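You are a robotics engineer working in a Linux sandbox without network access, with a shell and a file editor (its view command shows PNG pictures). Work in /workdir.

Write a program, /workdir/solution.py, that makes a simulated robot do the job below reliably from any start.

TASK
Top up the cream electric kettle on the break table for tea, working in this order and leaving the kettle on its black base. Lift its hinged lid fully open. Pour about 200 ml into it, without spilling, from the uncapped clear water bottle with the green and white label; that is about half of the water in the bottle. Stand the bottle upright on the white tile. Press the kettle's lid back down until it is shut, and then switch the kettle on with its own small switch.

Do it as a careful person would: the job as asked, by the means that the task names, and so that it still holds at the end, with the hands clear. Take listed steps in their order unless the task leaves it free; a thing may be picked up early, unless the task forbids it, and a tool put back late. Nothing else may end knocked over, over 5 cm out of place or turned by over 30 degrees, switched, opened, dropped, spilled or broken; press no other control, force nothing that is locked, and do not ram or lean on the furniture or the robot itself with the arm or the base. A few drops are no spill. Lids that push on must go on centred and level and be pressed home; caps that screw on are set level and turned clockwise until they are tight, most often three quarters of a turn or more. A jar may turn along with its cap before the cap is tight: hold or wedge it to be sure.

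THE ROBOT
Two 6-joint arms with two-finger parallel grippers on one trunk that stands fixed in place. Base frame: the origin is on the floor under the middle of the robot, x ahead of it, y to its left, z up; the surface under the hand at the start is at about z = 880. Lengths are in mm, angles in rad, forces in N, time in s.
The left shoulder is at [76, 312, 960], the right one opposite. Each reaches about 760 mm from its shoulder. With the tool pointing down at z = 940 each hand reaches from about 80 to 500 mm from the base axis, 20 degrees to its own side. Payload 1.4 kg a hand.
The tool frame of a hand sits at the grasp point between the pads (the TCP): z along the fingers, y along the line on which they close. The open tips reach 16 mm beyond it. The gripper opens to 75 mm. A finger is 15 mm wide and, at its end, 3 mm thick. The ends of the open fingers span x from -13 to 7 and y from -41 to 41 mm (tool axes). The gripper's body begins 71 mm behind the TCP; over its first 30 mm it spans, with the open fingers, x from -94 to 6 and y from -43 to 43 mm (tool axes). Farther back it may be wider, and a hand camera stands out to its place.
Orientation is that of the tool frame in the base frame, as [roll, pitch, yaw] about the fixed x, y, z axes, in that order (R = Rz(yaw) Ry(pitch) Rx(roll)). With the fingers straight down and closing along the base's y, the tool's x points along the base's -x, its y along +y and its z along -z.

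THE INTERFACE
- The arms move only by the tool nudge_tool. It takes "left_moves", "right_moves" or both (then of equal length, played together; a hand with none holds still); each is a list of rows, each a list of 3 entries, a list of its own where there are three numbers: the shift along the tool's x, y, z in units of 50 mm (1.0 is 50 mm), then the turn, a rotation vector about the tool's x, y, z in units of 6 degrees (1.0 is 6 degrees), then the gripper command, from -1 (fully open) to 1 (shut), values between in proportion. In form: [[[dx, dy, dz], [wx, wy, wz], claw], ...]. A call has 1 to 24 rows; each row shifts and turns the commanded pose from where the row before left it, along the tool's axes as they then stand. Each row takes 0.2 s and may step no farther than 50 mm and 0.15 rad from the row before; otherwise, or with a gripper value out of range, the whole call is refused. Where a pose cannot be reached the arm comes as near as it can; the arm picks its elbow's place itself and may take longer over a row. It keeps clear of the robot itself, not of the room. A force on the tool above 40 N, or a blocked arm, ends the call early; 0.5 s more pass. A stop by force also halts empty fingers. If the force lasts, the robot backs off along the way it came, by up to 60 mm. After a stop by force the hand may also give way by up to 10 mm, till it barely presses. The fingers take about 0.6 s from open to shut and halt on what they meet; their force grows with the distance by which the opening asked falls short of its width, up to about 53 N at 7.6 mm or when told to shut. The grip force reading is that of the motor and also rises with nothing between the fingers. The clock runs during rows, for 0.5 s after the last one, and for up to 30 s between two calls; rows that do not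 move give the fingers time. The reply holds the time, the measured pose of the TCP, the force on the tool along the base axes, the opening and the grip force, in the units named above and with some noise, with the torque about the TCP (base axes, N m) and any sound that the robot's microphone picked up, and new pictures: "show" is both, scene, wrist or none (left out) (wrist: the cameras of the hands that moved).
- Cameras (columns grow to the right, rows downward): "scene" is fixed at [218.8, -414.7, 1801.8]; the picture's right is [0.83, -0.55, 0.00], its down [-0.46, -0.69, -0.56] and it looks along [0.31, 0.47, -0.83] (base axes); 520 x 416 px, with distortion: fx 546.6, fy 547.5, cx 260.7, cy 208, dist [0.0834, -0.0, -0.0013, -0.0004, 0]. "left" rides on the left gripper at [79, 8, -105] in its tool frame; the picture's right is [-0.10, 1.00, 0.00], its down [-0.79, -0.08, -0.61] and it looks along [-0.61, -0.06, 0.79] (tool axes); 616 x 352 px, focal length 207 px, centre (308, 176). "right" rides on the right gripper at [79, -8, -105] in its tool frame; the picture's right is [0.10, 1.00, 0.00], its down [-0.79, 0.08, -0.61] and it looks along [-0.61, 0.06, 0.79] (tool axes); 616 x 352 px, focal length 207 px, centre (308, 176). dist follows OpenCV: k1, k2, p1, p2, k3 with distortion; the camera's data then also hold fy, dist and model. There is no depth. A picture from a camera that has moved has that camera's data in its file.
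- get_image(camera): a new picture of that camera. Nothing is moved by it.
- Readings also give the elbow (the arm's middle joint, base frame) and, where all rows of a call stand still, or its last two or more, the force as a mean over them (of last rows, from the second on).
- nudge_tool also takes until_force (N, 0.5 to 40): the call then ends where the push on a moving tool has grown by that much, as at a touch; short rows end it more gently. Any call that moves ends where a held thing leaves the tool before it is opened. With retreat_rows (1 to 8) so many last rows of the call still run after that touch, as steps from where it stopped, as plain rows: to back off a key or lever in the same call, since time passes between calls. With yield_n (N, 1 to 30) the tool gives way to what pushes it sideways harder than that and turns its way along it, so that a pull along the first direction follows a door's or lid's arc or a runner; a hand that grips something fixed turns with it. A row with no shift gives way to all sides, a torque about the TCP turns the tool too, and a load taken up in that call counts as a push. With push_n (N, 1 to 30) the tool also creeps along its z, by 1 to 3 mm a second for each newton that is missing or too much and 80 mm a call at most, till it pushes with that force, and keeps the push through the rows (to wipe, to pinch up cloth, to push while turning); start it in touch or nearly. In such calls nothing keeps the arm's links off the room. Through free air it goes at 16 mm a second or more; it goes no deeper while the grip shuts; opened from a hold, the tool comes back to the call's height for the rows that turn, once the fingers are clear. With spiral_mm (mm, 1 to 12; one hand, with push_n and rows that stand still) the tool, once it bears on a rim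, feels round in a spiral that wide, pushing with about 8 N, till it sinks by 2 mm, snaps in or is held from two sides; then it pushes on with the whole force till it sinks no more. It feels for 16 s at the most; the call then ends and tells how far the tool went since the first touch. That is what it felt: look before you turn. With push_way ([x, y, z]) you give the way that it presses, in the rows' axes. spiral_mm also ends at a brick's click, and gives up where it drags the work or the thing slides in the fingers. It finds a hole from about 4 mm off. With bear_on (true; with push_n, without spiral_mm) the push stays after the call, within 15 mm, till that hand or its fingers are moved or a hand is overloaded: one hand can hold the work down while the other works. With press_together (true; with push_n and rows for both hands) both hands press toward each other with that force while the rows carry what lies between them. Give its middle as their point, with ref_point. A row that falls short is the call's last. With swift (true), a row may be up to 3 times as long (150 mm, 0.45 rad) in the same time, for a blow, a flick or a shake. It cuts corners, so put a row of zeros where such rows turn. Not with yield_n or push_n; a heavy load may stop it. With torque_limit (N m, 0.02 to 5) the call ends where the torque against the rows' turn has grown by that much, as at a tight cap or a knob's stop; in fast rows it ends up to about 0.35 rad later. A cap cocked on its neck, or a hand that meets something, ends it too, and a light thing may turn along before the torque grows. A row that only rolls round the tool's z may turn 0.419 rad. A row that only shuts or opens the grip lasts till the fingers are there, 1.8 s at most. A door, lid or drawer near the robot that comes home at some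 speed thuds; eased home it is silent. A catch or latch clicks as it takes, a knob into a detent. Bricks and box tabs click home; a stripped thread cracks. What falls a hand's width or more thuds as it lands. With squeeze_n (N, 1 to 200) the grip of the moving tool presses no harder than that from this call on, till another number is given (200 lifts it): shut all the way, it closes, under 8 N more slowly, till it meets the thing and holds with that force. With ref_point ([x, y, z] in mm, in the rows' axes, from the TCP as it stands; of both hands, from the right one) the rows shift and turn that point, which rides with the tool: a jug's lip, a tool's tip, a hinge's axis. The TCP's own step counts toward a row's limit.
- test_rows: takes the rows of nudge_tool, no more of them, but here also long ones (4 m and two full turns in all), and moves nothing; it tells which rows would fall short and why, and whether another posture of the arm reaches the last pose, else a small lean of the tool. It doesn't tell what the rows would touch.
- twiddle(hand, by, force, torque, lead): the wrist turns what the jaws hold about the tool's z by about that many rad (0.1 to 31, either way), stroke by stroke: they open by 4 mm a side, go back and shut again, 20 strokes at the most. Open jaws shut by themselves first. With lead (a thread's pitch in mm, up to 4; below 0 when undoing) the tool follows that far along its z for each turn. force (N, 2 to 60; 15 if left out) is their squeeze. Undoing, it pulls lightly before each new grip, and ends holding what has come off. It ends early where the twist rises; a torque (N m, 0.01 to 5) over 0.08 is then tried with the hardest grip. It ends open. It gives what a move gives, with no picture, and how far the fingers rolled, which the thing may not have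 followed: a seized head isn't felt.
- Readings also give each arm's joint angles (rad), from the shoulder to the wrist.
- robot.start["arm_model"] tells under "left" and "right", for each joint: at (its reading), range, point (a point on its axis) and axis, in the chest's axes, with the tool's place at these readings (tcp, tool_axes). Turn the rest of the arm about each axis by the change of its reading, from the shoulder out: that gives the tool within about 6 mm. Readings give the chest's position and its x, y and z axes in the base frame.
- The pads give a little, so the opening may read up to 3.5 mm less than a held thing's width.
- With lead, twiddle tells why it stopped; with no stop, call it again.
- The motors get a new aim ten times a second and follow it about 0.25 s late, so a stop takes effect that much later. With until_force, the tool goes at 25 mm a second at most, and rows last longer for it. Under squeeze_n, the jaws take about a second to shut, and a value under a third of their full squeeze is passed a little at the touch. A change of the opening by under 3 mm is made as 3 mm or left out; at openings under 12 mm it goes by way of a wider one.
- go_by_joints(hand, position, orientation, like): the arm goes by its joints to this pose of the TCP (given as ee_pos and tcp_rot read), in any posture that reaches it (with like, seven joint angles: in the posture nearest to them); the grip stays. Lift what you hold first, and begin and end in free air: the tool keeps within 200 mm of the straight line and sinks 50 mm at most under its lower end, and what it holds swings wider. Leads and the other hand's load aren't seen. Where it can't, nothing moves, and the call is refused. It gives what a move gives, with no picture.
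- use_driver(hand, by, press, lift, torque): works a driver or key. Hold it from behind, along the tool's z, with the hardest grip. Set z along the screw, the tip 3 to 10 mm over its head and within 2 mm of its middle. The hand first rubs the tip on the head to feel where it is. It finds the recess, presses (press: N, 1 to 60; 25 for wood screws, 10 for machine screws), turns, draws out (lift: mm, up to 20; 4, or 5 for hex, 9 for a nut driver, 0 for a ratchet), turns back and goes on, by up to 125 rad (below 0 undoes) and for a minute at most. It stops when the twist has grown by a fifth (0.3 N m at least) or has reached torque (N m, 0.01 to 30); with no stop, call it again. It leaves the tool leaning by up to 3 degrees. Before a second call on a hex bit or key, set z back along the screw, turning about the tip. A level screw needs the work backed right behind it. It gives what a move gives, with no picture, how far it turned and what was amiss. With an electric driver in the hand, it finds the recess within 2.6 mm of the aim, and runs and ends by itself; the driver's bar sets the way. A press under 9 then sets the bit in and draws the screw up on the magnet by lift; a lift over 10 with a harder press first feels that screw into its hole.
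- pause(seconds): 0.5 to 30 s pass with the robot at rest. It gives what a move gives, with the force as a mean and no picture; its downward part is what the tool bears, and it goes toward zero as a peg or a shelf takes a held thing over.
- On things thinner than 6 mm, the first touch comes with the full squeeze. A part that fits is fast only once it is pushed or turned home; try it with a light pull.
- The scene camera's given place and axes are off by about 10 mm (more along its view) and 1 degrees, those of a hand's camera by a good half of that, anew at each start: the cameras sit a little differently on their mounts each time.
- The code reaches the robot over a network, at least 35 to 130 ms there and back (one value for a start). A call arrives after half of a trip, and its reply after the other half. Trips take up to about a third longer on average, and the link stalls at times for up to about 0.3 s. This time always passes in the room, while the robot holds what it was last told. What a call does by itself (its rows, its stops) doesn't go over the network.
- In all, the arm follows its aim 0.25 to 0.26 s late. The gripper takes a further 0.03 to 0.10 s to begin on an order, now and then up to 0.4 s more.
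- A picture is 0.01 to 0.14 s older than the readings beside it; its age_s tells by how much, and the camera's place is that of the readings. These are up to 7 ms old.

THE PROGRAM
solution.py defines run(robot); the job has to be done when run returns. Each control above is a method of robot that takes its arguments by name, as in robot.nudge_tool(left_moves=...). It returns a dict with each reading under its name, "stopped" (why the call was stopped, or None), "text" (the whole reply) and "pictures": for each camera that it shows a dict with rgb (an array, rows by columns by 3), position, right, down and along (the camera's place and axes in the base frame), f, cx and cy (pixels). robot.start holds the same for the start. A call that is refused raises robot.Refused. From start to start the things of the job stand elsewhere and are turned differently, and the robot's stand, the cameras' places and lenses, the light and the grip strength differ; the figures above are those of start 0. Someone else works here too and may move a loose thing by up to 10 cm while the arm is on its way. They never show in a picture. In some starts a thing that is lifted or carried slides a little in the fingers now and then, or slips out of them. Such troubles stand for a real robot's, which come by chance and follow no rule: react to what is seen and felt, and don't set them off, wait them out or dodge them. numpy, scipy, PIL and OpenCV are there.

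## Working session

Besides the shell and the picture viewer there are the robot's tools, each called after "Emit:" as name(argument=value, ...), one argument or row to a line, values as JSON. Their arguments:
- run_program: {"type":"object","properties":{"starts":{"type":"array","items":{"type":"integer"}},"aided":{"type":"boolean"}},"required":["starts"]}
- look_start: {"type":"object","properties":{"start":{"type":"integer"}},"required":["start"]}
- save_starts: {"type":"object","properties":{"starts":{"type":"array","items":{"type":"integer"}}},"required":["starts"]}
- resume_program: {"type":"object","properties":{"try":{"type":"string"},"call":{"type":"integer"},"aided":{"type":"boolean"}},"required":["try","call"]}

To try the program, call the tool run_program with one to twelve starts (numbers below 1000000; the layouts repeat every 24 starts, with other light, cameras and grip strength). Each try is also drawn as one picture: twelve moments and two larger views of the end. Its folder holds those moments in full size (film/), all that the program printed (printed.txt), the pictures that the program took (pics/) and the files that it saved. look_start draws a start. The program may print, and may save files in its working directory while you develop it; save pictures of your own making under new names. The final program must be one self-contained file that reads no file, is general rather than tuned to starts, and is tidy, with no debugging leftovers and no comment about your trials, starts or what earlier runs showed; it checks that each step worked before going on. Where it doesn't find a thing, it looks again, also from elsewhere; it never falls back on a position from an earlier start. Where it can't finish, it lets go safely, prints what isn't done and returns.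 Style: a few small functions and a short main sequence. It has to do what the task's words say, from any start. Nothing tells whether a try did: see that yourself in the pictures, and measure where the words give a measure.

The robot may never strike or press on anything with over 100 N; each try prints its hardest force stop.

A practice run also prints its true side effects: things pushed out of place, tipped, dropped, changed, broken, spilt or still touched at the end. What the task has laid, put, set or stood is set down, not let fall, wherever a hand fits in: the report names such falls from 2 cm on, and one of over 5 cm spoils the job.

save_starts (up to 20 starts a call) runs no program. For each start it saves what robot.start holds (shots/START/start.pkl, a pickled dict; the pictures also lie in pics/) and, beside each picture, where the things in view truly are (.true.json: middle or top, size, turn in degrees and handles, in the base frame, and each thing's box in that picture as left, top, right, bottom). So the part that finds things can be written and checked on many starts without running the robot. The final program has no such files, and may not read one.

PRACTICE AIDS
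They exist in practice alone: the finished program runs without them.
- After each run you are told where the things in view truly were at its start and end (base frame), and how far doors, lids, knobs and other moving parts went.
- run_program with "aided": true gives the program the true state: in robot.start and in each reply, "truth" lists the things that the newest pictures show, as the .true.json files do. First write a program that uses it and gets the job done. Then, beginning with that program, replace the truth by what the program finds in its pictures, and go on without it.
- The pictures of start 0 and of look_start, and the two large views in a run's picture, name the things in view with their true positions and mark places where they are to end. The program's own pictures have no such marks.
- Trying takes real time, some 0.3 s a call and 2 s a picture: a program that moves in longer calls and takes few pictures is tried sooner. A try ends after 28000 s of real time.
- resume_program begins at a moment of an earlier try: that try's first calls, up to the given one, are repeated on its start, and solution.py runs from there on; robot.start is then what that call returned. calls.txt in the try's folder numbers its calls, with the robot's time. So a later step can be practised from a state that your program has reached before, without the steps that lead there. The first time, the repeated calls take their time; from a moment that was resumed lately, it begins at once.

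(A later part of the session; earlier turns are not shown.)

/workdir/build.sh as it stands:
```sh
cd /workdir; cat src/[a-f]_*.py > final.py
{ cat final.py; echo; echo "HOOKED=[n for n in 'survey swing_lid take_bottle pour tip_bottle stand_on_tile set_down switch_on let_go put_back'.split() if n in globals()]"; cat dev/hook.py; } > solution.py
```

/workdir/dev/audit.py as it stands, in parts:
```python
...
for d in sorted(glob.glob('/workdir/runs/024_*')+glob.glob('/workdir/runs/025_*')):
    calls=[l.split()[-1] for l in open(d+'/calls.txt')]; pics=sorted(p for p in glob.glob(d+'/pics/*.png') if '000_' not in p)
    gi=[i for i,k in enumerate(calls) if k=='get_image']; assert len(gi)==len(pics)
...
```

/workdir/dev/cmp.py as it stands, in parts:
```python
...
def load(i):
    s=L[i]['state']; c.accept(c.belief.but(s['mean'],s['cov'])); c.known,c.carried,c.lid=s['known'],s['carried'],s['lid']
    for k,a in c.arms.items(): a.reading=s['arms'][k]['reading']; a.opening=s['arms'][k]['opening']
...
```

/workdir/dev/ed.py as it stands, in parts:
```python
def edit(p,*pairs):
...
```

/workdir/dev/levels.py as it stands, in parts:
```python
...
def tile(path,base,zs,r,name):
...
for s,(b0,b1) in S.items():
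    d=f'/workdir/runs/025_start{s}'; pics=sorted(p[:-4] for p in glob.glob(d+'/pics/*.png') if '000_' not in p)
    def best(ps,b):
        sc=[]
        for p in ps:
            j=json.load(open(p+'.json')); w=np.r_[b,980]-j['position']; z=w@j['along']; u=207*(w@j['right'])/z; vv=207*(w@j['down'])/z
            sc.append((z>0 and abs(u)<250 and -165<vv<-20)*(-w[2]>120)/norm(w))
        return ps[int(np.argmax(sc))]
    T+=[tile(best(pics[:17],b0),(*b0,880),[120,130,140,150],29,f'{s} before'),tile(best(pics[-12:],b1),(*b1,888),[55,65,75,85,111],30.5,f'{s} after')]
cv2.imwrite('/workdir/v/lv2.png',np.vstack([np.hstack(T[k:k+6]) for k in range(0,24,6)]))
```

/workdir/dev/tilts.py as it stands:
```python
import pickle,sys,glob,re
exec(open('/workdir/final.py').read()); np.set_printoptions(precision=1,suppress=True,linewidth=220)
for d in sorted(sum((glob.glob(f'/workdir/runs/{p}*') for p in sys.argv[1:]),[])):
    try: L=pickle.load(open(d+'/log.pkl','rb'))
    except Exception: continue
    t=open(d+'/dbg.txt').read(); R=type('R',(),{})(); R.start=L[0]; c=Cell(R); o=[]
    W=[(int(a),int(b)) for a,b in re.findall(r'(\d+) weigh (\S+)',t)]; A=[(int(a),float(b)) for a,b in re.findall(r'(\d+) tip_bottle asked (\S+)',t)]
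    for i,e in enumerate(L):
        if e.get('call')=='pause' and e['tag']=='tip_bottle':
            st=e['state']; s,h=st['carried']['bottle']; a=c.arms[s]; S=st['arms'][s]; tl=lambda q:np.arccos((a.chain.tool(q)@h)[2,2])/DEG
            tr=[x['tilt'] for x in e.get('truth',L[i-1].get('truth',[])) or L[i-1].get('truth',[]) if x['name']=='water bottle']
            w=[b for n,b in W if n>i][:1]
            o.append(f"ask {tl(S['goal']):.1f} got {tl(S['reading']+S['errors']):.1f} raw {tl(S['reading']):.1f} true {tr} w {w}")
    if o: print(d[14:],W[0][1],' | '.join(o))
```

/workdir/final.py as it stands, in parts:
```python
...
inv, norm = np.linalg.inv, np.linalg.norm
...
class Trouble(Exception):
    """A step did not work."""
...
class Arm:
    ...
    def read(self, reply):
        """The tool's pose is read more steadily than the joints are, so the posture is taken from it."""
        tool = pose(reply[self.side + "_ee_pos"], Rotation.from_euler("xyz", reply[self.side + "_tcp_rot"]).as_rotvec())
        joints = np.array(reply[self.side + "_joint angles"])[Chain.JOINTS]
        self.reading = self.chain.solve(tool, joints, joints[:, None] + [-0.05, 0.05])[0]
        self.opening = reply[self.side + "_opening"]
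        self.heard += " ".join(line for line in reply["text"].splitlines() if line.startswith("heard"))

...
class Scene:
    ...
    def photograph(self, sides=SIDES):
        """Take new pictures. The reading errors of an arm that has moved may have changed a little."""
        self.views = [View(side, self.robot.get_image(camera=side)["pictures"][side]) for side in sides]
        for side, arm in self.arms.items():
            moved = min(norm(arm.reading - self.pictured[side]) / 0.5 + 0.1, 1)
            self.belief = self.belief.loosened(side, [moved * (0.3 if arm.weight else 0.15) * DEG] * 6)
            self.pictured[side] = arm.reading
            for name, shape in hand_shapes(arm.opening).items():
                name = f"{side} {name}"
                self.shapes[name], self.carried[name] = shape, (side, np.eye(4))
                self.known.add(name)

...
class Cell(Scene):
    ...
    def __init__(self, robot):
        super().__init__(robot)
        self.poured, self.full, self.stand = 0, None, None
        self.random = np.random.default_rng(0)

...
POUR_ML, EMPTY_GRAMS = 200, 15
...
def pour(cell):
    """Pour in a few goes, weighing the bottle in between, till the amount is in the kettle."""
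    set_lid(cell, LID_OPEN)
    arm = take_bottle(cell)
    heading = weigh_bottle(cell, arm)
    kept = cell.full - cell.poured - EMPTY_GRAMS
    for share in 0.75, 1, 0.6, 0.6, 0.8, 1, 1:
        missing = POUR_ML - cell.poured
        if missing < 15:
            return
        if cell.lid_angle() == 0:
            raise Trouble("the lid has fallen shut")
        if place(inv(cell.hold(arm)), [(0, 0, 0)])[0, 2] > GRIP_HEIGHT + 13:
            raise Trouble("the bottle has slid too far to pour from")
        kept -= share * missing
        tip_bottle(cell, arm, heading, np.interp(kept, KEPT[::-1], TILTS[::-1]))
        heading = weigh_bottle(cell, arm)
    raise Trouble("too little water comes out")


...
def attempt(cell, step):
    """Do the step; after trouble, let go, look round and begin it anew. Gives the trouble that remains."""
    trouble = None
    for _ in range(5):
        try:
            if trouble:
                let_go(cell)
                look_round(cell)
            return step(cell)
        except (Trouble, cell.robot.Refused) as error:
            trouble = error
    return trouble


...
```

Emit:
run_program(
  starts=[123456,2408,20023],
  aided=true,
)

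```text
start 123456: the program ran to its end; ended at 634 s after 517 calls; force stops 0; side effects: none; picture: runs/028_start123456/film.png
truly, at the start (base frame, mm): kettle lid middle [721.0, -105.0, 1095.0], turned to -0.0 degrees (shut 0.0, open 82.0); water bottle middle [568.0, -82.0, 986.0], turned -78.0 degrees; kettle middle [720.0, -133.0, 994.0], turned -90.0 degrees; white wall tile middle [433.0, -68.0, 884.0], turned -130.0 degrees; kettle switch middle [623.0, -158.0, 918.0], turned to 0.0 degrees (shut 0.0, open 14.0); teaspoon middle [450.0, 520.0, 887.0], turned -170.0 degrees; enamel mug middle [440.0, 370.0, 920.0], turned -120.0 degrees; microwave door middle [328.0, -494.0, 1021.0], turned to 0.0 degrees (shut 0.0, open 100.0); microwave turntable middle [494.0, -503.0, 928.0], turned to 0.0 degrees (shut 0.0, open 90.0); enamel mug middle [440.0, 230.0, 920.0], turned -180.0 degrees; kettle base middle [720.0, -102.0, 891.0], turned -90.0 degrees; dish towel middle [613.0, 447.0, 881.0], its own corners [[543.0, 551.0, 881.0], [537.0, 354.0, 881.0], [675.0, 346.0, 881.0], [682.0, 543.0, 881.0]], 100% lying open; ham sandwich middle [600.0, 580.0, 898.0]; microwave cord middle [785.0, -330.0, 909.0]
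truly, at the end (base frame, mm): kettle lid middle [721.0, -103.0, 1095.0], turned to -0.0 degrees (shut 0.0, open 82.0); water bottle middle [429.0, -73.0, 994.0], turned -68.0 degrees; kettle middle [719.0, -131.0, 994.0], turned -93.0 degrees; white wall tile middle [433.0, -68.0, 884.0], turned -130.0 degrees; kettle switch middle [623.0, -150.0, 909.0], turned to 14.0 degrees (shut 0.0, open 14.0); enamel mug middle [440.0, 230.0, 920.0], turned -180.0 degrees; microwave door middle [328.0, -494.0, 1021.0], turned to 0.0 degrees (shut 0.0, open 100.0); enamel mug middle [440.0, 370.0, 920.0], turned -120.0 degrees; paper cup middle [620.0, 150.0, 936.0], turned -180.0 degrees
truly, parts that move: kettle lid turns from 0 (shut) to 82 (open) degrees: -0 at the start, -0 to 82 on the way, -0 at the end; kettle switch turns from 0 (shut) to 14 (open) degrees: 0 at the start, 0 to 14 on the way, 14 at the end; microwave door turns from 0 (shut) to 100 (open) degrees: 0 at the start, 0 to 0 on the way, 0 at the end; microwave turntable turns from 0 (shut) to 90 (open) degrees: 0 at the start, 0 to 0 on the way, 0 at the end; radio tuning knob turns from 0 (shut) to 270 (open) degrees: 0 at the start, 0 to 0 on the way, 0 at the end; radio volume knob turns from 0 (shut) to 270 (open) degrees: 0 at the start, 0 to 0 on the way, 0 at the end
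Done: about 199 ml poured, the lid is shut and the kettle is on.

start 2408: the program ran to its end; ended at 389 s after 309 calls; force stops 0; side effects: none; picture: runs/028_start2408/film.png
truly, at the start (base frame, mm): kettle lid middle [771.0, -205.0, 1095.0], turned to -0.0 degrees (shut 0.0, open 82.0); water bottle middle [581.0, -63.0, 986.0], turned -71.0 degrees; kettle middle [770.0, -233.0, 994.0], turned -90.0 degrees; white wall tile middle [443.0, -101.0, 884.0], turned 72.0 degrees; kettle switch middle [673.0, -258.0, 918.0], turned to 0.0 degrees (shut 0.0, open 14.0); enamel mug middle [490.0, 270.0, 920.0], turned -120.0 degrees; teaspoon middle [500.0, 420.0, 887.0], turned -170.0 degrees; enamel mug middle [490.0, 130.0, 920.0], turned -180.0 degrees; microwave door middle [378.0, -594.0, 1021.0], turned to 0.0 degrees (shut 0.0, open 100.0); dish towel middle [663.0, 347.0, 881.0], its own corners [[593.0, 451.0, 881.0], [587.0, 254.0, 881.0], [725.0, 246.0, 881.0], [732.0, 443.0, 881.0]], 100% lying open; ham sandwich middle [650.0, 480.0, 898.0]; paper cup middle [670.0, 50.0, 936.0], turned -180.0 degrees
truly, at the end (base frame, mm): kettle lid middle [771.0, -206.0, 1095.0], turned to -0.0 degrees (shut 0.0, open 82.0); water bottle middle [440.0, -104.0, 994.0], turned -88.0 degrees; kettle middle [770.0, -234.0, 994.0], turned -91.0 degrees; white wall tile middle [443.0, -101.0, 884.0], turned 72.0 degrees; kettle switch middle [675.0, -257.0, 909.0], turned to 14.0 degrees (shut 0.0, open 14.0); enamel mug middle [490.0, 130.0, 920.0], turned -180.0 degrees; enamel mug middle [490.0, 270.0, 920.0], turned -120.0 degrees; teaspoon middle [500.0, 420.0, 887.0], turned -170.0 degrees
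truly, parts that move: kettle lid turns from 0 (shut) to 82 (open) degrees: -0 at the start, -0 to 82 on the way, -0 at the end; kettle switch turns from 0 (shut) to 14 (open) degrees: 0 at the start, 0 to 14 on the way, 14 at the end; microwave door turns from 0 (shut) to 100 (open) degrees: 0 at the start, 0 to 0 on the way, 0 at the end; radio tuning knob turns from 0 (shut) to 270 (open) degrees: 0 at the start, 0 to 0 on the way, 0 at the end; radio volume knob turns from 0 (shut) to 270 (open) degrees: 0 at the start, 0 to 0 on the way, 0 at the end
Done: about 205 ml poured, the lid is shut and the kettle is on.

start 20023: the program ran to its end; ended at 447 s after 324 calls; force stops 0; side effects: none; picture: runs/028_start20023/film.png
truly, at the start (base frame, mm): kettle lid middle [721.0, 45.0, 1095.0], turned to -0.0 degrees (shut 0.0, open 82.0); water bottle middle [554.0, 143.0, 986.0], turned 84.0 degrees; kettle middle [720.0, 17.0, 994.0], turned -90.0 degrees; white wall tile middle [412.0, 42.0, 884.0], turned 166.0 degrees; kettle switch middle [623.0, -8.0, 918.0], turned to 0.0 degrees (shut 0.0, open 14.0); microwave power dial middle [300.0, -574.0, 1074.0], turned to 180.0 degrees (shut 0.0, open 180.0); microwave door middle [328.0, -344.0, 1021.0], turned to 0.0 degrees (shut 0.0, open 100.0); microwave timer dial middle [300.0, -574.0, 977.0], turned to 0.0 degrees (shut 0.0, open 300.0); enamel mug middle [440.0, 520.0, 920.0], turned -120.0 degrees; enamel mug middle [440.0, 380.0, 920.0], turned -180.0 degrees; teaspoon middle [450.0, 670.0, 887.0], turned -170.0 degrees; microwave turntable middle [494.0, -353.0, 928.0], turned to 0.0 degrees (shut 0.0, open 90.0); dish towel middle [613.0, 597.0, 881.0], its own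 corners [[543.0, 701.0, 881.0], [537.0, 504.0, 881.0], [675.0, 496.0, 881.0], [682.0, 693.0, 881.0]], 100% lying open; paper cup middle [620.0, 300.0, 936.0], turned -180.0 degrees
truly, at the end (base frame, mm): kettle lid middle [722.0, 40.0, 1095.0], turned to -0.0 degrees (shut 0.0, open 82.0); water bottle middle [412.0, 49.0, 994.0], turned 95.0 degrees; kettle middle [720.0, 12.0, 994.0], turned -92.0 degrees; white wall tile middle [412.0, 42.0, 884.0], turned 166.0 degrees; kettle switch middle [624.0, -8.0, 909.0], turned to 14.0 degrees (shut 0.0, open 14.0); microwave door middle [328.0, -344.0, 1021.0], turned to 0.0 degrees (shut 0.0, open 100.0); microwave turntable middle [494.0, -353.0, 928.0], turned to 0.0 degrees (shut 0.0, open 90.0); enamel mug middle [440.0, 380.0, 920.0], turned -180.0 degrees; microwave power dial middle [300.0, -574.0, 1074.0], turned to 180.0 degrees (shut 0.0, open 180.0)
truly, parts that move: kettle lid turns from 0 (shut) to 82 (open) degrees: -0 at the start, -0 to 82 on the way, -0 at the end; kettle switch turns from 0 (shut) to 14 (open) degrees: 0 at the start, 0 to 14 on the way, 14 at the end; microwave power dial turns from 0 (shut) to 180 (open) degrees: 180 at the start, 180 to 180 on the way, 180 at the end; microwave door turns from 0 (shut) to 100 (open) degrees: 0 at the start, 0 to 0 on the way, 0 at the end; microwave timer dial turns from 0 (shut) to 300 (open) degrees: 0 at the start, 0 to 0 on the way, 0 at the end; microwave turntable turns from 0 (shut) to 90 (open) degrees: 0 at the start, 0 to 0 on the way, 0 at the end; radio tuning knob turns from 0 (shut) to 270 (open) degrees: 0 at the start, 0 to 0 on the way, 0 at the end; radio volume knob turns from 0 (shut) to 270 (open) degrees: 0 at the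 start, 0 to 0 on the way, 0 at the end
Done: about 210 ml poured, the lid is shut and the kettle is on.
```

```bash
cd /workdir; export OMP_NUM_THREADS=1 OPENBLAS_NUM_THREADS=1; for s in 123456 2408 20023; do echo == $s; grep -E "weigh |tip_bottle asked|TROUBLE|track_bottle|TRUE" runs/028_start$s/dbg.txt | cut -c1-130; done; python dev/tilts.py 028 023
```

```text
== 123456
  81 track_bottle 0.96 True slid [-0.  0.  0.] [0. 0. 0.]
  108 weigh 419
  110 track_bottle 0.89 True slid [-0.6  0.  -6.4] [ 0. -4.  0.]
  118 track_bottle 0.75 True slid [ -1.9   0.  -10.5] [ 0. -6.  0.]
   TRUE [(82, [664.0, 28.0, 1151.0])]
  153 tip_bottle asked 84.5 poured before 0
  155 track_bottle 0.63 True slid [ -4.6   0.  -18.4] [ 0. -4.  0.]
  179 weigh 337
  181 track_bottle 0.64 True slid [ -4.6   0.  -18.4] [ 0. -4.  0.]
TROUBLE 182 the bottle has slid too far to pour from
TROUBLE 238 the right arm stopped early: stopped (right hand): the held thing left the tool; the commanded pose is now the measure
  284 track_bottle 0.99 True slid [-0.  0.  0.] [0. 0. 0.]
  311 weigh 338
  313 track_bottle 0.97 True slid [-0.  0.  0.] [0. 0. 0.]
  321 track_bottle 0.95 True slid [-0.  0.  0.] [0. 0. 0.]
   TRUE [(84, [658.0, 16.0, 1157.0])]
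  356 tip_bottle asked 85.4 poured before 81
  358 track_bottle 0.91 True slid [-0.  0.  0.] [0. 0. 0.]
  381 weigh 294
  383 track_bottle 0.91 True slid [-2.7  0.  -2.8] [0. 2. 0.]
  391 track_bottle 0.88 True slid [-0.  0.  0.] [0. 0. 0.]
   TRUE [(88, [656.0, 18.0, 1159.0])]
  428 tip_bottle asked 88.8 poured before 125
  430 track_bottle 0.91 True slid [-0.  0.  0.] [0. 0. 0.]
  453 weigh 220
  455 track_bottle 0.91 True slid [-0.  0.  0.] [0. 0. 0.]
  464 track_bottle 0.88 True slid [1.4 0.  2.6] [ 0. -4.  0.]
== 2408
  79 track_bottle 0.98 True slid [-0.  0.  0.] [0. 0. 0.]
  105 weigh 420
  107 track_bottle 0.96 True slid [-0.  0.  0.] [0. 0. 0.]
  115 track_bottle 0.82 True slid [-1.3  0.  -0.2] [ 0. -2.  0.]
   TRUE [(84, [725.0, -78.0, 1138.0])]
  150 tip_bottle asked 84.4 poured before 0
  152 track_bottle 0.80 True slid [-1.3  0.  -0.2] [ 0. -2.  0.]
  176 weigh 313
  178 track_bottle 0.79 True slid [-1.3  0.  -0.2] [ 0. -2.  0.]
  186 track_bottle 0.75 True slid [-1.3  0.  -0.2] [ 0. -2.  0.]
   TRUE [(88, [704.0, -86.0, 1149.0])]
  222 tip_bottle asked 88.7 poured before 106
  224 track_bottle 0.72 True slid [-4.6  0.  -2.4] [ 0. -4.  0.]
  247 weigh 214
  249 track_bottle 0.71 True slid [-4.6  0.  -2.4] [ 0. -4.  0.]
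  259 track_bottle 0.71 True slid [-4.6  0.  -2.4] [ 0. -4.  0.]
== 20023
  76 track_bottle 0.94 True slid [-0.  0.  0.] [0. 0. 0.]
  104 weigh 419
  106 track_bottle 0.91 True slid [-0.  0.  0.] [0. 0. 0.]
  114 track_bottle 0.85 True slid [-0.  0.  0.] [0. 0. 0.]
   TRUE [(84, [689.0, 170.0, 1157.0])]
  148 tip_bottle asked 84.5 poured before 0
  150 track_bottle 0.83 True slid [-2.  0. -2.] [0. 0. 0.]
  173 weigh 315
  175 track_bottle 0.83 True slid [-2.  0. -2.] [0. 0. 0.]
  183 track_bottle 0.76 True slid [-0.7  0.  -6.8] [0. 2. 0.]
   TRUE [(88, [700.0, 177.0, 1156.0])]
  219 tip_bottle asked 88.9 poured before 103
  221 track_bottle 0.75 True slid [ 1.4  0.  -7.4] [ 0. -4.  0.]
  244 weigh 209
  246 track_bottle 0.76 True slid [ 1.4  0.  -7.4] [ 0. -4.  0.]
  257 track_bottle 0.74 True slid [  1.4   0.  -11.4] [ 0. -4.  0.]
TROUBLE 272 no free way to the kettle
023_start0 416 ask 84.6 got 83.9 raw 83.3 true [84] w [328] | ask 89.7 got 88.6 raw 88.3 true [89] w [210]
023_start16 418 ask 84.5 got 83.7 raw 88.3 true [83] w [320] | ask 89.2 got 88.5 raw 93.3 true [88] w [217]
023_start19 422 ask 84.3 got 83.8 raw 79.0 true [84] w [302] | ask 88.0 got 87.4 raw 82.2 true [87] w [236]
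023_start21 401 ask 85.3 got 84.5 raw 85.7 true [85] w [283] | ask 89.1 got 88.3 raw 89.5 true [89] w [211]
023_start23 416 ask 84.6 got 84.1 raw 85.5 true [84] w [296] | ask 88.2 got 87.5 raw 89.4 true [88] w [217]
023_start79 429 ask 84.0 got 84.2 raw 81.8 true [85] w [297] | ask 87.1 got 87.2 raw 84.4 true [87] w [230]
028_start123456 419 ask 84.5 got 83.6 raw 82.4 true [82] w [337] | ask 85.4 got 84.7 raw 84.1 true [84] w [294] | ask 88.8 got 87.9 raw 87.5 true [88] w [220]
028_start20023 419 ask 84.5 got 84.3 raw 81.2 true [84] w [315] | ask 88.9 got 88.8 raw 85.3 true [88] w [209]
028_start2408 420 ask 84.4 got 84.3 raw 81.8 true [84] w [313] | ask 88.7 got 88.4 raw 85.7 true [88] w [214]
```

```bash
cd /workdir; export OMP_NUM_THREADS=1 OPENBLAS_NUM_THREADS=1; cat > dev/levels2.py <<'EOF'
import sys,json,glob,os
src=open('/workdir/dev/levels.py').read(); exec(src[:src.index('T=[]')])
d='/workdir/runs/027_start123456'; pics=sorted(p[:-4] for p in glob.glob(d+'/pics/*.png') if '000_' not in p)
calls=[l.split()[-1] for l in open(d+'/calls.txt')]; gi=[i+1 for i,k in enumerate(calls) if k=='get_image']
def best(lo,hi,b):
    ps=[p for p,i in zip(pics,gi) if lo<i<hi]; sc=[]
    for p in ps:
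        j=json.load(open(p+'.json')); w=np.r_[b,980]-j['position']; z=w@j['along']; u=207*(w@j['right'])/z; vv=207*(w@j['down'])/z
        sc.append((z>0 and abs(u)<250 and -165<vv<-20)*(-w[2]>120)*-w[2]/norm(w)**2)
    return [ps[k] for k in np.argsort(sc)[::-1][:2]]
T=[]
for lo,hi,b,z,zs in ((0,70,(568,-82),880,[120,130,140,150]),(340,370,(568,-82),880,[65,75,85,95,111]),(605,635,(568,-82),880,[65,75,85,95,111]),(885,937,(439,-72),888,[65,75,85,95,111])):
    T.append(np.vstack([tile(p,(*b,z),zs,30.5,p.split('/')[-1]) for p in best(lo,hi,b)]))
cv2.imwrite('/workdir/v/lv2.png',cv2.resize(np.hstack(T),None,fx=1.3,fy=1.3))
EOF
python dev/levels2.py; sed -n '/swing_lid call 2[67]/,$p' runs/028_start20023/dbg.txt | grep -vE "fit " | head -12 | cut -c1-160
```

```text
== swing_lid call 272 real 728
TROUBLE 272 no free way to the kettle
== swing_lid call 272 real 729
  271 route l to [ 591.    6. 1192.] q [0.67, 0.44, 1.36, -0.41, 2.21, 0.04] clear [177.1  46. ] min 46
  274 find kettle True [715.4  51.3 879.9] [ 0.   0.  -1.1]
  275 set_grip 44.0
  276 follow l p [ 643.    3. 1184.] err [-3.8 -0.3  5.6] rot [-0.2 -0.4 -0. ]
  277 settle l p [ 647.    4. 1178.] err [-0.   0.3 -0.6] rot [ 0.1 -0.   0.1]
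  278 follow l p [ 669.    3. 1178.] err [-0.8  0.8  1.8] rot [ 0.2 -0.3  0.3]
  279 settle l p [ 670.    2. 1177.] err [ 0.3 -0.1  0.6] rot [-0.   0.2 -0.2]
  280 set_grip 10.8
  282 settle l p [ 673.   62. 1131.] err [ 2.8 -2.2  0.6] rot [-0.4 -0.4  0.2]
```

View /workdir/v/lv2.png

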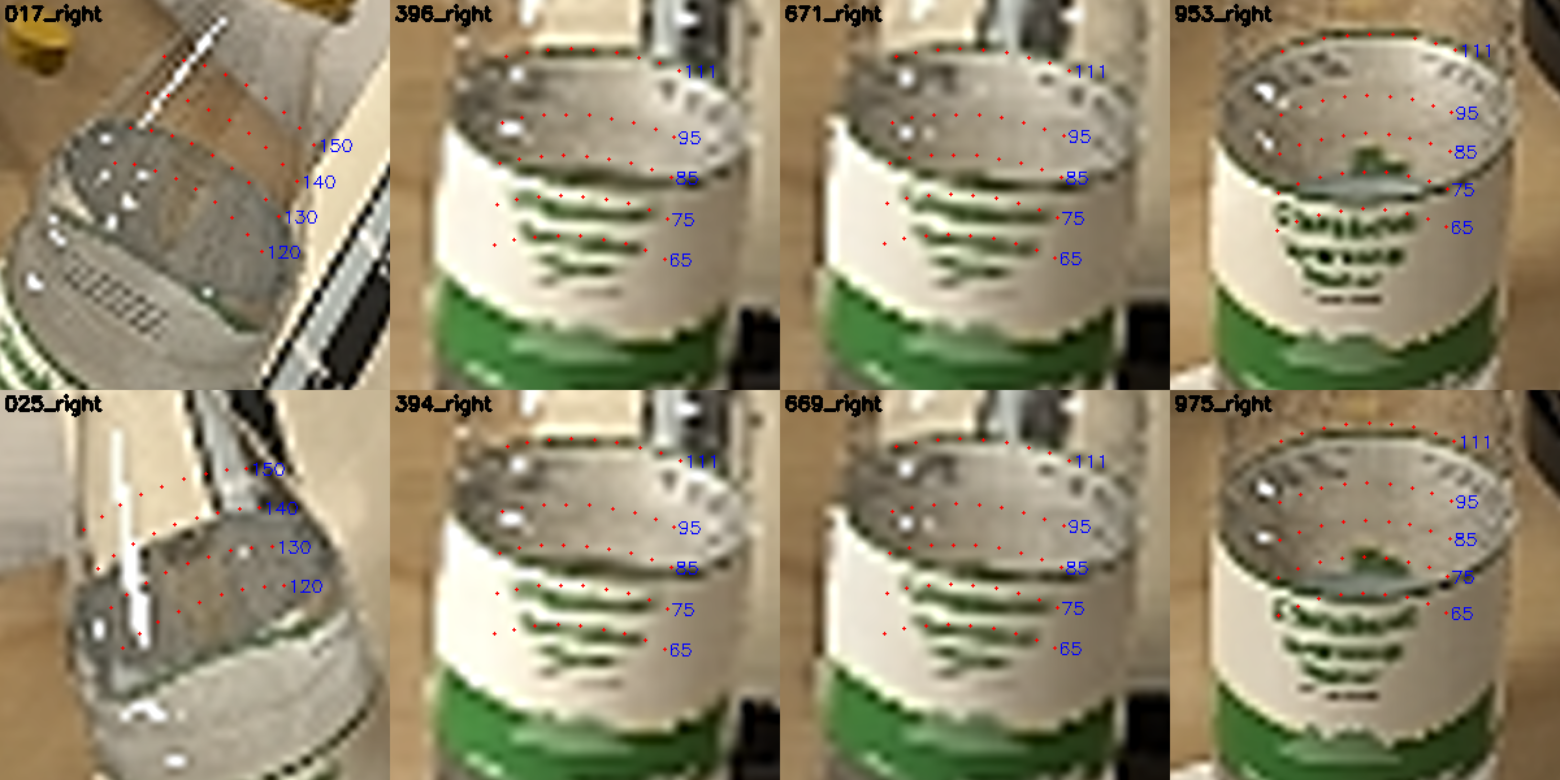

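```bash
cd /workdir; cat > /tmp/e.py <<'EOF'
import sys; sys.path.insert(0,'/workdir/dev')
from ed import edit
edit('e_plan.py',("self.poured, self.full, self.stand = 0, None, None","self.poured, self.full, self.kept, self.stand = 0, None, np.inf, None"))
edit('f_task.py',
 ('''    """Pour in a few goes, weighing the bottle in between, till the amount is in the kettle."""
''','''    """Pour in a few goes, weighing the bottle in between, till the amount is in the kettle.

    With a new grip it goes on from a little short of the tilt that it had come to.
    """
'''),
 ("    kept = cell.full - cell.poured - EMPTY_GRAMS\n","    kept = min(cell.full - cell.poured - EMPTY_GRAMS, cell.kept + 20)\n"),
 ('''TILTS[::-1]))
        heading = weigh_bottle(cell, arm)
''','''TILTS[::-1]))
        cell.kept = kept
        heading = weigh_bottle(cell, arm)
'''),
 ('''    trouble = None
    for _ in range(5):''','''    trouble = None
    for _ in range(7):'''))
EOF
python /tmp/e.py && sh build.sh; diff dev/final_v024.py final.py; cat >> solution.py <<'EOF'

# forced regrips after the n-th tip, to exercise the restart
_weigh_bottle = weigh_bottle; TIPS = []; _tip = tip_bottle
def tip_bottle(*a): _tip(*a); TIPS.append(1)
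def weigh_bottle(cell, arm):
    r = _weigh_bottle(cell, arm)
    if TIPS and cell.poured < 185: TIPS.clear(); raise Trouble("forced regrip")
    return r
EOF
```

```text
691c691
<         self.poured, self.full, self.stand = 0, None, None
---
>         self.poured, self.full, self.kept, self.stand = 0, None, np.inf, None
1007c1007,1010
<     """Pour in a few goes, weighing the bottle in between, till the amount is in the kettle."""
---
>     """Pour in a few goes, weighing the bottle in between, till the amount is in the kettle.
> 
>     With a new grip it goes on from a little short of the tilt that it had come to.
>     """
1011c1014
<     kept = cell.full - cell.poured - EMPTY_GRAMS
---
>     kept = min(cell.full - cell.poured - EMPTY_GRAMS, cell.kept + 20)
1021a1025
>         cell.kept = kept
1147c1151
<     for _ in range(5):
---
>     for _ in range(7):
```

Emit:
run_program(
  starts=[123456,21,20023],
  aided=true,
)

```text
start 123456: the program ran to its end; ended at 1022 s after 911 calls; force stops 0; side effects: none; picture: runs/029_start123456/film.png
truly, at the start (base frame, mm): kettle lid middle [721.0, -105.0, 1095.0], turned to -0.0 degrees (shut 0.0, open 82.0); water bottle middle [568.0, -82.0, 986.0], turned -78.0 degrees; kettle middle [720.0, -133.0, 994.0], turned -90.0 degrees; white wall tile middle [433.0, -68.0, 884.0], turned -130.0 degrees; kettle switch middle [623.0, -158.0, 918.0], turned to 0.0 degrees (shut 0.0, open 14.0); teaspoon middle [450.0, 520.0, 887.0], turned -170.0 degrees; enamel mug middle [440.0, 370.0, 920.0], turned -120.0 degrees; microwave door middle [328.0, -494.0, 1021.0], turned to 0.0 degrees (shut 0.0, open 100.0); microwave turntable middle [494.0, -503.0, 928.0], turned to 0.0 degrees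 (shut 0.0, open 90.0); enamel mug middle [440.0, 230.0, 920.0], turned -180.0 degrees; kettle base middle [720.0, -102.0, 891.0], turned -90.0 degrees; dish towel middle [613.0, 447.0, 881.0], its own corners [[543.0, 551.0, 881.0], [537.0, 354.0, 881.0], [675.0, 346.0, 881.0], [682.0, 543.0, 881.0]], 100% lying open; ham sandwich middle [600.0, 580.0, 898.0]; microwave cord middle [785.0, -330.0, 909.0]
truly, at the end (base frame, mm): kettle lid middle [721.0, -104.0, 1095.0], turned to -0.0 degrees (shut 0.0, open 82.0); water bottle middle [434.0, -71.0, 994.0], turned -70.0 degrees; kettle middle [721.0, -132.0, 994.0], turned -91.0 degrees; white wall tile middle [433.0, -68.0, 884.0], turned -130.0 degrees; kettle switch middle [625.0, -154.0, 909.0], turned to 14.0 degrees (shut 0.0, open 14.0); enamel mug middle [440.0, 230.0, 920.0], turned -180.0 degrees; microwave door middle [328.0, -494.0, 1021.0], turned to 0.0 degrees (shut 0.0, open 100.0); enamel mug middle [440.0, 370.0, 920.0], turned -120.0 degrees; paper cup middle [620.0, 150.0, 936.0], turned -180.0 degrees
truly, parts that move: kettle lid turns from 0 (shut) to 82 (open) degrees: -0 at the start, -0 to 82 on the way, -0 at the end; kettle switch turns from 0 (shut) to 14 (open) degrees: 0 at the start, 0 to 14 on the way, 14 at the end; microwave door turns from 0 (shut) to 100 (open) degrees: 0 at the start, 0 to 0 on the way, 0 at the end; microwave turntable turns from 0 (shut) to 90 (open) degrees: 0 at the start, 0 to 0 on the way, 0 at the end; radio tuning knob turns from 0 (shut) to 270 (open) degrees: 0 at the start, 0 to 0 on the way, 0 at the end; radio volume knob turns from 0 (shut) to 270 (open) degrees: 0 at the start, 0 to 0 on the way, 0 at the end
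Done: about 194 ml poured, the lid is shut and the kettle is on.

start 21: the program ran to its end; ended at 763 s after 704 calls; force stops 0; side effects: none; picture: runs/029_start21/film.png
truly, at the start (base frame, mm): kettle lid middle [721.0, -155.0, 1095.0], turned to -0.0 degrees (shut 0.0, open 82.0); water bottle middle [537.0, -92.0, 986.0], turned -97.0 degrees; kettle middle [720.0, -183.0, 994.0], turned -90.0 degrees; white wall tile middle [452.0, 26.0, 884.0], turned -29.0 degrees; kettle switch middle [623.0, -208.0, 918.0], turned to 0.0 degrees (shut 0.0, open 14.0); teaspoon middle [450.0, 470.0, 887.0], turned -170.0 degrees; enamel mug middle [440.0, 320.0, 920.0], turned -120.0 degrees; microwave door middle [328.0, -544.0, 1021.0], turned to 0.0 degrees (shut 0.0, open 100.0); kettle base middle [720.0, -152.0, 891.0], turned -90.0 degrees; microwave cord middle [785.0, -380.0, 909.0]; enamel mug middle [440.0, 180.0, 920.0], turned -180.0 degrees; microwave plug middle [878.0, -330.0, 1050.0], turned -90.0 degrees; ham sandwich middle [600.0, 530.0, 898.0]; dish towel middle [613.0, 397.0, 881.0], its own corners [[543.0, 501.0, 881.0], [537.0, 304.0, 881.0], [675.0, 296.0, 881.0], [682.0, 493.0, 881.0]], 100% lying open; kettle cord middle [849.0, -94.0, 919.0]; paper cup middle [620.0, 100.0, 936.0], turned -180.0 degrees
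truly, at the end (base frame, mm): kettle lid middle [722.0, -155.0, 1095.0], turned to -0.0 degrees (shut 0.0, open 82.0); water bottle middle [450.0, 24.0, 994.0], turned -89.0 degrees; kettle middle [721.0, -183.0, 994.0], turned -92.0 degrees; white wall tile middle [452.0, 26.0, 884.0], turned -29.0 degrees; kettle switch middle [624.0, -203.0, 909.0], turned to 14.0 degrees (shut 0.0, open 14.0); enamel mug middle [440.0, 180.0, 920.0], turned -180.0 degrees; enamel mug middle [440.0, 320.0, 920.0], turned -120.0 degrees; microwave door middle [328.0, -544.0, 1021.0], turned to 0.0 degrees (shut 0.0, open 100.0); paper cup middle [620.0, 100.0, 936.0], turned -180.0 degrees
truly, parts that move: kettle lid turns from 0 (shut) to 82 (open) degrees: -0 at the start, -0 to 82 on the way, -0 at the end; kettle switch turns from 0 (shut) to 14 (open) degrees: 0 at the start, 0 to 14 on the way, 14 at the end; microwave door turns from 0 (shut) to 100 (open) degrees: 0 at the start, 0 to 0 on the way, 0 at the end; radio tuning knob turns from 0 (shut) to 270 (open) degrees: 0 at the start, 0 to 0 on the way, 0 at the end; radio volume knob turns from 0 (shut) to 270 (open) degrees: 0 at the start, 0 to 0 on the way, 0 at the end
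Done: about 192 ml poured, the lid is shut and the kettle is on.

start 20023: the program ran to its end; ended at 1171 s after 1132 calls; force stops 0; side effects: none; picture: runs/029_start20023/film.png
truly, at the start (base frame, mm): kettle lid middle [721.0, 45.0, 1095.0], turned to -0.0 degrees (shut 0.0, open 82.0); water bottle middle [554.0, 143.0, 986.0], turned 84.0 degrees; kettle middle [720.0, 17.0, 994.0], turned -90.0 degrees; white wall tile middle [412.0, 42.0, 884.0], turned 166.0 degrees; kettle switch middle [623.0, -8.0, 918.0], turned to 0.0 degrees (shut 0.0, open 14.0); microwave power dial middle [300.0, -574.0, 1074.0], turned to 180.0 degrees (shut 0.0, open 180.0); microwave door middle [328.0, -344.0, 1021.0], turned to 0.0 degrees (shut 0.0, open 100.0); microwave timer dial middle [300.0, -574.0, 977.0], turned to 0.0 degrees (shut 0.0, open 300.0); enamel mug middle [440.0, 520.0, 920.0], turned -120.0 degrees; enamel mug middle [440.0, 380.0, 920.0], turned -180.0 degrees; teaspoon middle [450.0, 670.0, 887.0], turned -170.0 degrees; microwave turntable middle [494.0, -353.0, 928.0], turned to 0.0 degrees (shut 0.0, open 90.0); dish towel middle [613.0, 597.0, 881.0], its own corners [[543.0, 701.0, 881.0], [537.0, 504.0, 881.0], [675.0, 496.0, 881.0], [682.0, 693.0, 881.0]], 100% lying open; paper cup middle [620.0, 300.0, 936.0], turned -180.0 degrees
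truly, at the end (base frame, mm): kettle lid middle [716.0, -9.0, 1152.0], turned to 81.8 degrees (shut 0.0, open 82.0); water bottle middle [547.0, 137.0, 986.0], turned 86.0 degrees; kettle middle [718.0, 12.0, 994.0], turned -96.0 degrees; white wall tile middle [412.0, 42.0, 884.0], turned 166.0 degrees; kettle switch middle [619.0, -1.0, 918.0], turned to 0.0 degrees (shut 0.0, open 14.0); microwave door middle [328.0, -344.0, 1021.0], turned to 0.0 degrees (shut 0.0, open 100.0); microwave turntable middle [494.0, -353.0, 928.0], turned to 0.0 degrees (shut 0.0, open 90.0); enamel mug middle [440.0, 380.0, 920.0], turned -180.0 degrees; microwave power dial middle [300.0, -574.0, 1074.0], turned to 180.0 degrees (shut 0.0, open 180.0); microwave timer dial middle [300.0, -574.0, 977.0], turned to 0.0 degrees (shut 0.0, open 300.0)
truly, parts that move: kettle lid turns from 0 (shut) to 82 (open) degrees: -0 at the start, -0 to 82 on the way, 81.8 at the end; kettle switch turns from 0 (shut) to 14 (open) degrees: 0 at the start, 0 to 0 on the way, 0 at the end; microwave power dial turns from 0 (shut) to 180 (open) degrees: 180 at the start, 180 to 180 on the way, 180 at the end; microwave door turns from 0 (shut) to 100 (open) degrees: 0 at the start, 0 to 0 on the way, 0 at the end; microwave timer dial turns from 0 (shut) to 300 (open) degrees: 0 at the start, 0 to 0 on the way, 0 at the end; microwave turntable turns from 0 (shut) to 90 (open) degrees: 0 at the start, 0 to 0 on the way, 0 at the end; radio tuning knob turns from 0 (shut) to 270 (open) degrees: 0 at the start, 0 to 0 on the way, 0 at the end; radio volume knob turns from 0 (shut) to 270 (open) degrees: 0 at the start, 0 to 0 on the way, 0 at the end
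Stopped, as forced regrip. Not done: pour the water; stand the bottle on the tile; shut the lid; switch the kettle on.
```

```bash
cd /workdir; export OMP_NUM_THREADS=1 OPENBLAS_NUM_THREADS=1; grep -h TROUBLE runs/029_*/dbg.txt | cut -c1-110; python dev/tilts.py 029
```

```text
TROUBLE 178 forced regrip
TROUBLE 237 the right arm stopped early: stopped (right hand): the held thing left the tool; the commanded pos
TROUBLE 381 forced regrip
TROUBLE 537 forced regrip
TROUBLE 693 forced regrip
TROUBLE 176 forced regrip
TROUBLE 331 forced regrip
TROUBLE 486 forced regrip
TROUBLE 641 forced regrip
TROUBLE 798 forced regrip
TROUBLE 953 forced regrip
TROUBLE 1109 forced regrip
TROUBLE 182 forced regrip
TROUBLE 338 forced regrip
TROUBLE 491 forced regrip
029_start123456 420 ask 84.4 got 83.6 raw 83.2 true [83] w [308] | ask 86.6 got 85.8 raw 85.0 true [86] w [262] | ask 87.6 got 86.9 raw 86.4 true [87] w [245] | ask 87.4 got 86.7 raw 86.3 true [87] w [235] | ask 87.1 got 86.8 raw 85.5 true [85] w [226]
029_start20023 413 ask 84.8 got 84.9 raw 81.8 true [85] w [298] | ask 87.0 got 87.0 raw 83.8 true [87] w [245] | ask 86.8 got 86.6 raw 83.8 true [86] w [231] | ask 86.8 got 86.9 raw 84.1 true [87] w [234] | ask 86.8 got 86.4 raw 83.3 true [86] w [235] | ask 86.8 got 86.9 raw 84.1 true [87] w [237] | ask 86.8 got 86.5 raw 83.3 true [86] w [234]
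029_start21 418 ask 84.5 got 84.2 raw 84.8 true [84] w [301] | ask 86.2 got 85.7 raw 86.9 true [87] w [242] | ask 86.6 got 86.4 raw 87.4 true [87] w [233] | ask 86.6 got 86.4 raw 87.0 true [87] w [225]
```

```bash
cd /workdir; sed -n '/^# forced regrips/,$p' solution.py > dev/regrip.py; sed -i 's/cell.kept + 20)/cell.kept + 10)/' src/f_task.py; sh build.sh; { echo; cat dev/regrip.py; } >> solution.py; sed -n '/^def pour(/,/^def set_down/p' final.py
```

```text
def pour(cell):
    """Pour in a few goes, weighing the bottle in between, till the amount is in the kettle.

    With a new grip it goes on from a little short of the tilt that it had come to.
    """
    set_lid(cell, LID_OPEN)
    arm = take_bottle(cell)
    heading = weigh_bottle(cell, arm)
    kept = min(cell.full - cell.poured - EMPTY_GRAMS, cell.kept + 10)
    for share in 0.75, 1, 0.6, 0.6, 0.8, 1, 1:
        missing = POUR_ML - cell.poured
        if missing < 15:
            return
        if cell.lid_angle() == 0:
            raise Trouble("the lid has fallen shut")
        if place(inv(cell.hold(arm)), [(0, 0, 0)])[0, 2] > GRIP_HEIGHT + 13:
            raise Trouble("the bottle has slid too far to pour from")
        kept -= share * missing
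        tip_bottle(cell, arm, heading, np.interp(kept, KEPT[::-1], TILTS[::-1]))
        cell.kept = kept
        heading = weigh_bottle(cell, arm)
    raise Trouble("too little water comes out")


def set_down(cell, arm):
```

Emit:
run_program(
  starts=[20023,123456],
  aided=true,
)

```text
start 20023: the program ran to its end; ended at 688 s after 566 calls; force stops 0; side effects: none; picture: runs/030_start20023/film.png
truly, at the start (base frame, mm): kettle lid middle [721.0, 45.0, 1095.0], turned to -0.0 degrees (shut 0.0, open 82.0); water bottle middle [554.0, 143.0, 986.0], turned 84.0 degrees; kettle middle [720.0, 17.0, 994.0], turned -90.0 degrees; white wall tile middle [412.0, 42.0, 884.0], turned 166.0 degrees; kettle switch middle [623.0, -8.0, 918.0], turned to 0.0 degrees (shut 0.0, open 14.0); microwave power dial middle [300.0, -574.0, 1074.0], turned to 180.0 degrees (shut 0.0, open 180.0); microwave door middle [328.0, -344.0, 1021.0], turned to 0.0 degrees (shut 0.0, open 100.0); microwave timer dial middle [300.0, -574.0, 977.0], turned to 0.0 degrees (shut 0.0, open 300.0); enamel mug middle [440.0, 520.0, 920.0], turned -120.0 degrees; enamel mug middle [440.0, 380.0, 920.0], turned -180.0 degrees; teaspoon middle [450.0, 670.0, 887.0], turned -170.0 degrees; microwave turntable middle [494.0, -353.0, 928.0], turned to 0.0 degrees (shut 0.0, open 90.0); dish towel middle [613.0, 597.0, 881.0], its own corners [[543.0, 701.0, 881.0], [537.0, 504.0, 881.0], [675.0, 496.0, 881.0], [682.0, 693.0, 881.0]], 100% lying open; paper cup middle [620.0, 300.0, 936.0], turned -180.0 degrees
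truly, at the end (base frame, mm): kettle lid middle [722.0, 39.0, 1095.0], turned to -0.0 degrees (shut 0.0, open 82.0); water bottle middle [421.0, 47.0, 994.0], turned 91.0 degrees; kettle middle [719.0, 11.0, 994.0], turned -94.0 degrees; white wall tile middle [412.0, 42.0, 884.0], turned 166.0 degrees; kettle switch middle [622.0, -5.0, 909.0], turned to 14.0 degrees (shut 0.0, open 14.0); microwave door middle [328.0, -344.0, 1021.0], turned to 0.0 degrees (shut 0.0, open 100.0); microwave turntable middle [494.0, -353.0, 928.0], turned to 0.0 degrees (shut 0.0, open 90.0); enamel mug middle [440.0, 380.0, 920.0], turned -180.0 degrees; microwave power dial middle [300.0, -574.0, 1074.0], turned to 180.0 degrees (shut 0.0, open 180.0); microwave timer dial middle [300.0, -574.0, 977.0], turned to 0.0 degrees (shut 0.0, open 300.0)
truly, parts that move: kettle lid turns from 0 (shut) to 82 (open) degrees: -0 at the start, -0 to 82 on the way, -0 at the end; kettle switch turns from 0 (shut) to 14 (open) degrees: 0 at the start, 0 to 14 on the way, 14 at the end; microwave power dial turns from 0 (shut) to 180 (open) degrees: 180 at the start, 180 to 180 on the way, 180 at the end; microwave door turns from 0 (shut) to 100 (open) degrees: 0 at the start, 0 to 0 on the way, 0 at the end; microwave timer dial turns from 0 (shut) to 300 (open) degrees: 0 at the start, 0 to 0 on the way, 0 at the end; microwave turntable turns from 0 (shut) to 90 (open) degrees: 0 at the start, 0 to 0 on the way, 0 at the end; radio tuning knob turns from 0 (shut) to 270 (open) degrees: 0 at the start, 0 to 0 on the way, 0 at the end; radio volume knob turns from 0 (shut) to 270 (open) degrees: 0 at the start, 0 to 0 on the way, 0 at the end
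Done: about 206 ml poured, the lid is shut and the kettle is on.

start 123456: the program ran to its end; ended at 825 s after 717 calls; force stops 0; side effects: none; picture: runs/030_start123456/film.png
truly, at the start (base frame, mm): kettle lid middle [721.0, -105.0, 1095.0], turned to -0.0 degrees (shut 0.0, open 82.0); water bottle middle [568.0, -82.0, 986.0], turned -78.0 degrees; kettle middle [720.0, -133.0, 994.0], turned -90.0 degrees; white wall tile middle [433.0, -68.0, 884.0], turned -130.0 degrees; kettle switch middle [623.0, -158.0, 918.0], turned to 0.0 degrees (shut 0.0, open 14.0); teaspoon middle [450.0, 520.0, 887.0], turned -170.0 degrees; enamel mug middle [440.0, 370.0, 920.0], turned -120.0 degrees; microwave door middle [328.0, -494.0, 1021.0], turned to 0.0 degrees (shut 0.0, open 100.0); microwave turntable middle [494.0, -503.0, 928.0], turned to 0.0 degrees (shut 0.0, open 90.0); enamel mug middle [440.0, 230.0, 920.0], turned -180.0 degrees; kettle base middle [720.0, -102.0, 891.0], turned -90.0 degrees; dish towel middle [613.0, 447.0, 881.0], its own corners [[543.0, 551.0, 881.0], [537.0, 354.0, 881.0], [675.0, 346.0, 881.0], [682.0, 543.0, 881.0]], 100% lying open; ham sandwich middle [600.0, 580.0, 898.0]; microwave cord middle [785.0, -330.0, 909.0]
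truly, at the end (base frame, mm): kettle lid middle [722.0, -103.0, 1095.0], turned to -0.0 degrees (shut 0.0, open 82.0); water bottle middle [434.0, -70.0, 994.0], turned -71.0 degrees; kettle middle [720.0, -131.0, 994.0], turned -93.0 degrees; white wall tile middle [433.0, -68.0, 884.0], turned -130.0 degrees; kettle switch middle [623.0, -149.0, 909.0], turned to 14.0 degrees (shut 0.0, open 14.0); enamel mug middle [440.0, 230.0, 920.0], turned -180.0 degrees; microwave door middle [328.0, -494.0, 1021.0], turned to 0.0 degrees (shut 0.0, open 100.0); enamel mug middle [440.0, 370.0, 920.0], turned -120.0 degrees; paper cup middle [620.0, 150.0, 936.0], turned -180.0 degrees
truly, parts that move: kettle lid turns from 0 (shut) to 82 (open) degrees: -0 at the start, -0 to 82 on the way, -0 at the end; kettle switch turns from 0 (shut) to 14 (open) degrees: 0 at the start, 0 to 14 on the way, 14 at the end; microwave door turns from 0 (shut) to 100 (open) degrees: 0 at the start, 0 to 0 on the way, 0 at the end; microwave turntable turns from 0 (shut) to 90 (open) degrees: 0 at the start, 0 to 0 on the way, 0 at the end; radio tuning knob turns from 0 (shut) to 270 (open) degrees: 0 at the start, 0 to 0 on the way, 0 at the end; radio volume knob turns from 0 (shut) to 270 (open) degrees: 0 at the start, 0 to 0 on the way, 0 at the end
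Done: about 191 ml poured, the lid is shut and the kettle is on.
```

```bash
cd /workdir; export OMP_NUM_THREADS=1 OPENBLAS_NUM_THREADS=1; grep TROUBLE runs/030_*/dbg.txt | cut -c1-130; python dev/tilts.py 030; cp final.py solution.py; md5sum solution.py
```

```text
runs/030_start123456/dbg.txt:TROUBLE 180 forced regrip
runs/030_start123456/dbg.txt:TROUBLE 339 forced regrip
runs/030_start123456/dbg.txt:TROUBLE 498 forced regrip
runs/030_start20023/dbg.txt:TROUBLE 178 forced regrip
runs/030_start20023/dbg.txt:TROUBLE 334 forced regrip
runs/030_start20023/dbg.txt:TROUBLE 515 no free way to the kettle
030_start123456 412 ask 84.8 got 84.2 raw 83.7 true [84] w [299] | ask 87.7 got 87.1 raw 86.4 true [87] w [238] | ask 87.8 got 87.2 raw 86.6 true [86] w [228] | ask 88.1 got 87.5 raw 86.9 true [87] w [222]
030_start20023 430 ask 83.9 got 84.1 raw 80.7 true [84] w [318] | ask 86.1 got 85.8 raw 82.5 true [85] w [265] | ask 87.1 got 87.3 raw 84.3 true [88] w [224]
7862ad96cba97fab178d9cd47ae7bbdd  solution.py
```

```bash
cd /workdir; cmp final.py solution.py && md5sum solution.py; grep -nE "dbg|pickle|open\(|truth|forced|hook" solution.py; ls runs | grep -E "start(5023|6001|70010|8160|90093|410014|3316|26171|515533|1456|880027|64238)$"
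```

```text
7862ad96cba97fab178d9cd47ae7bbdd  solution.py
```

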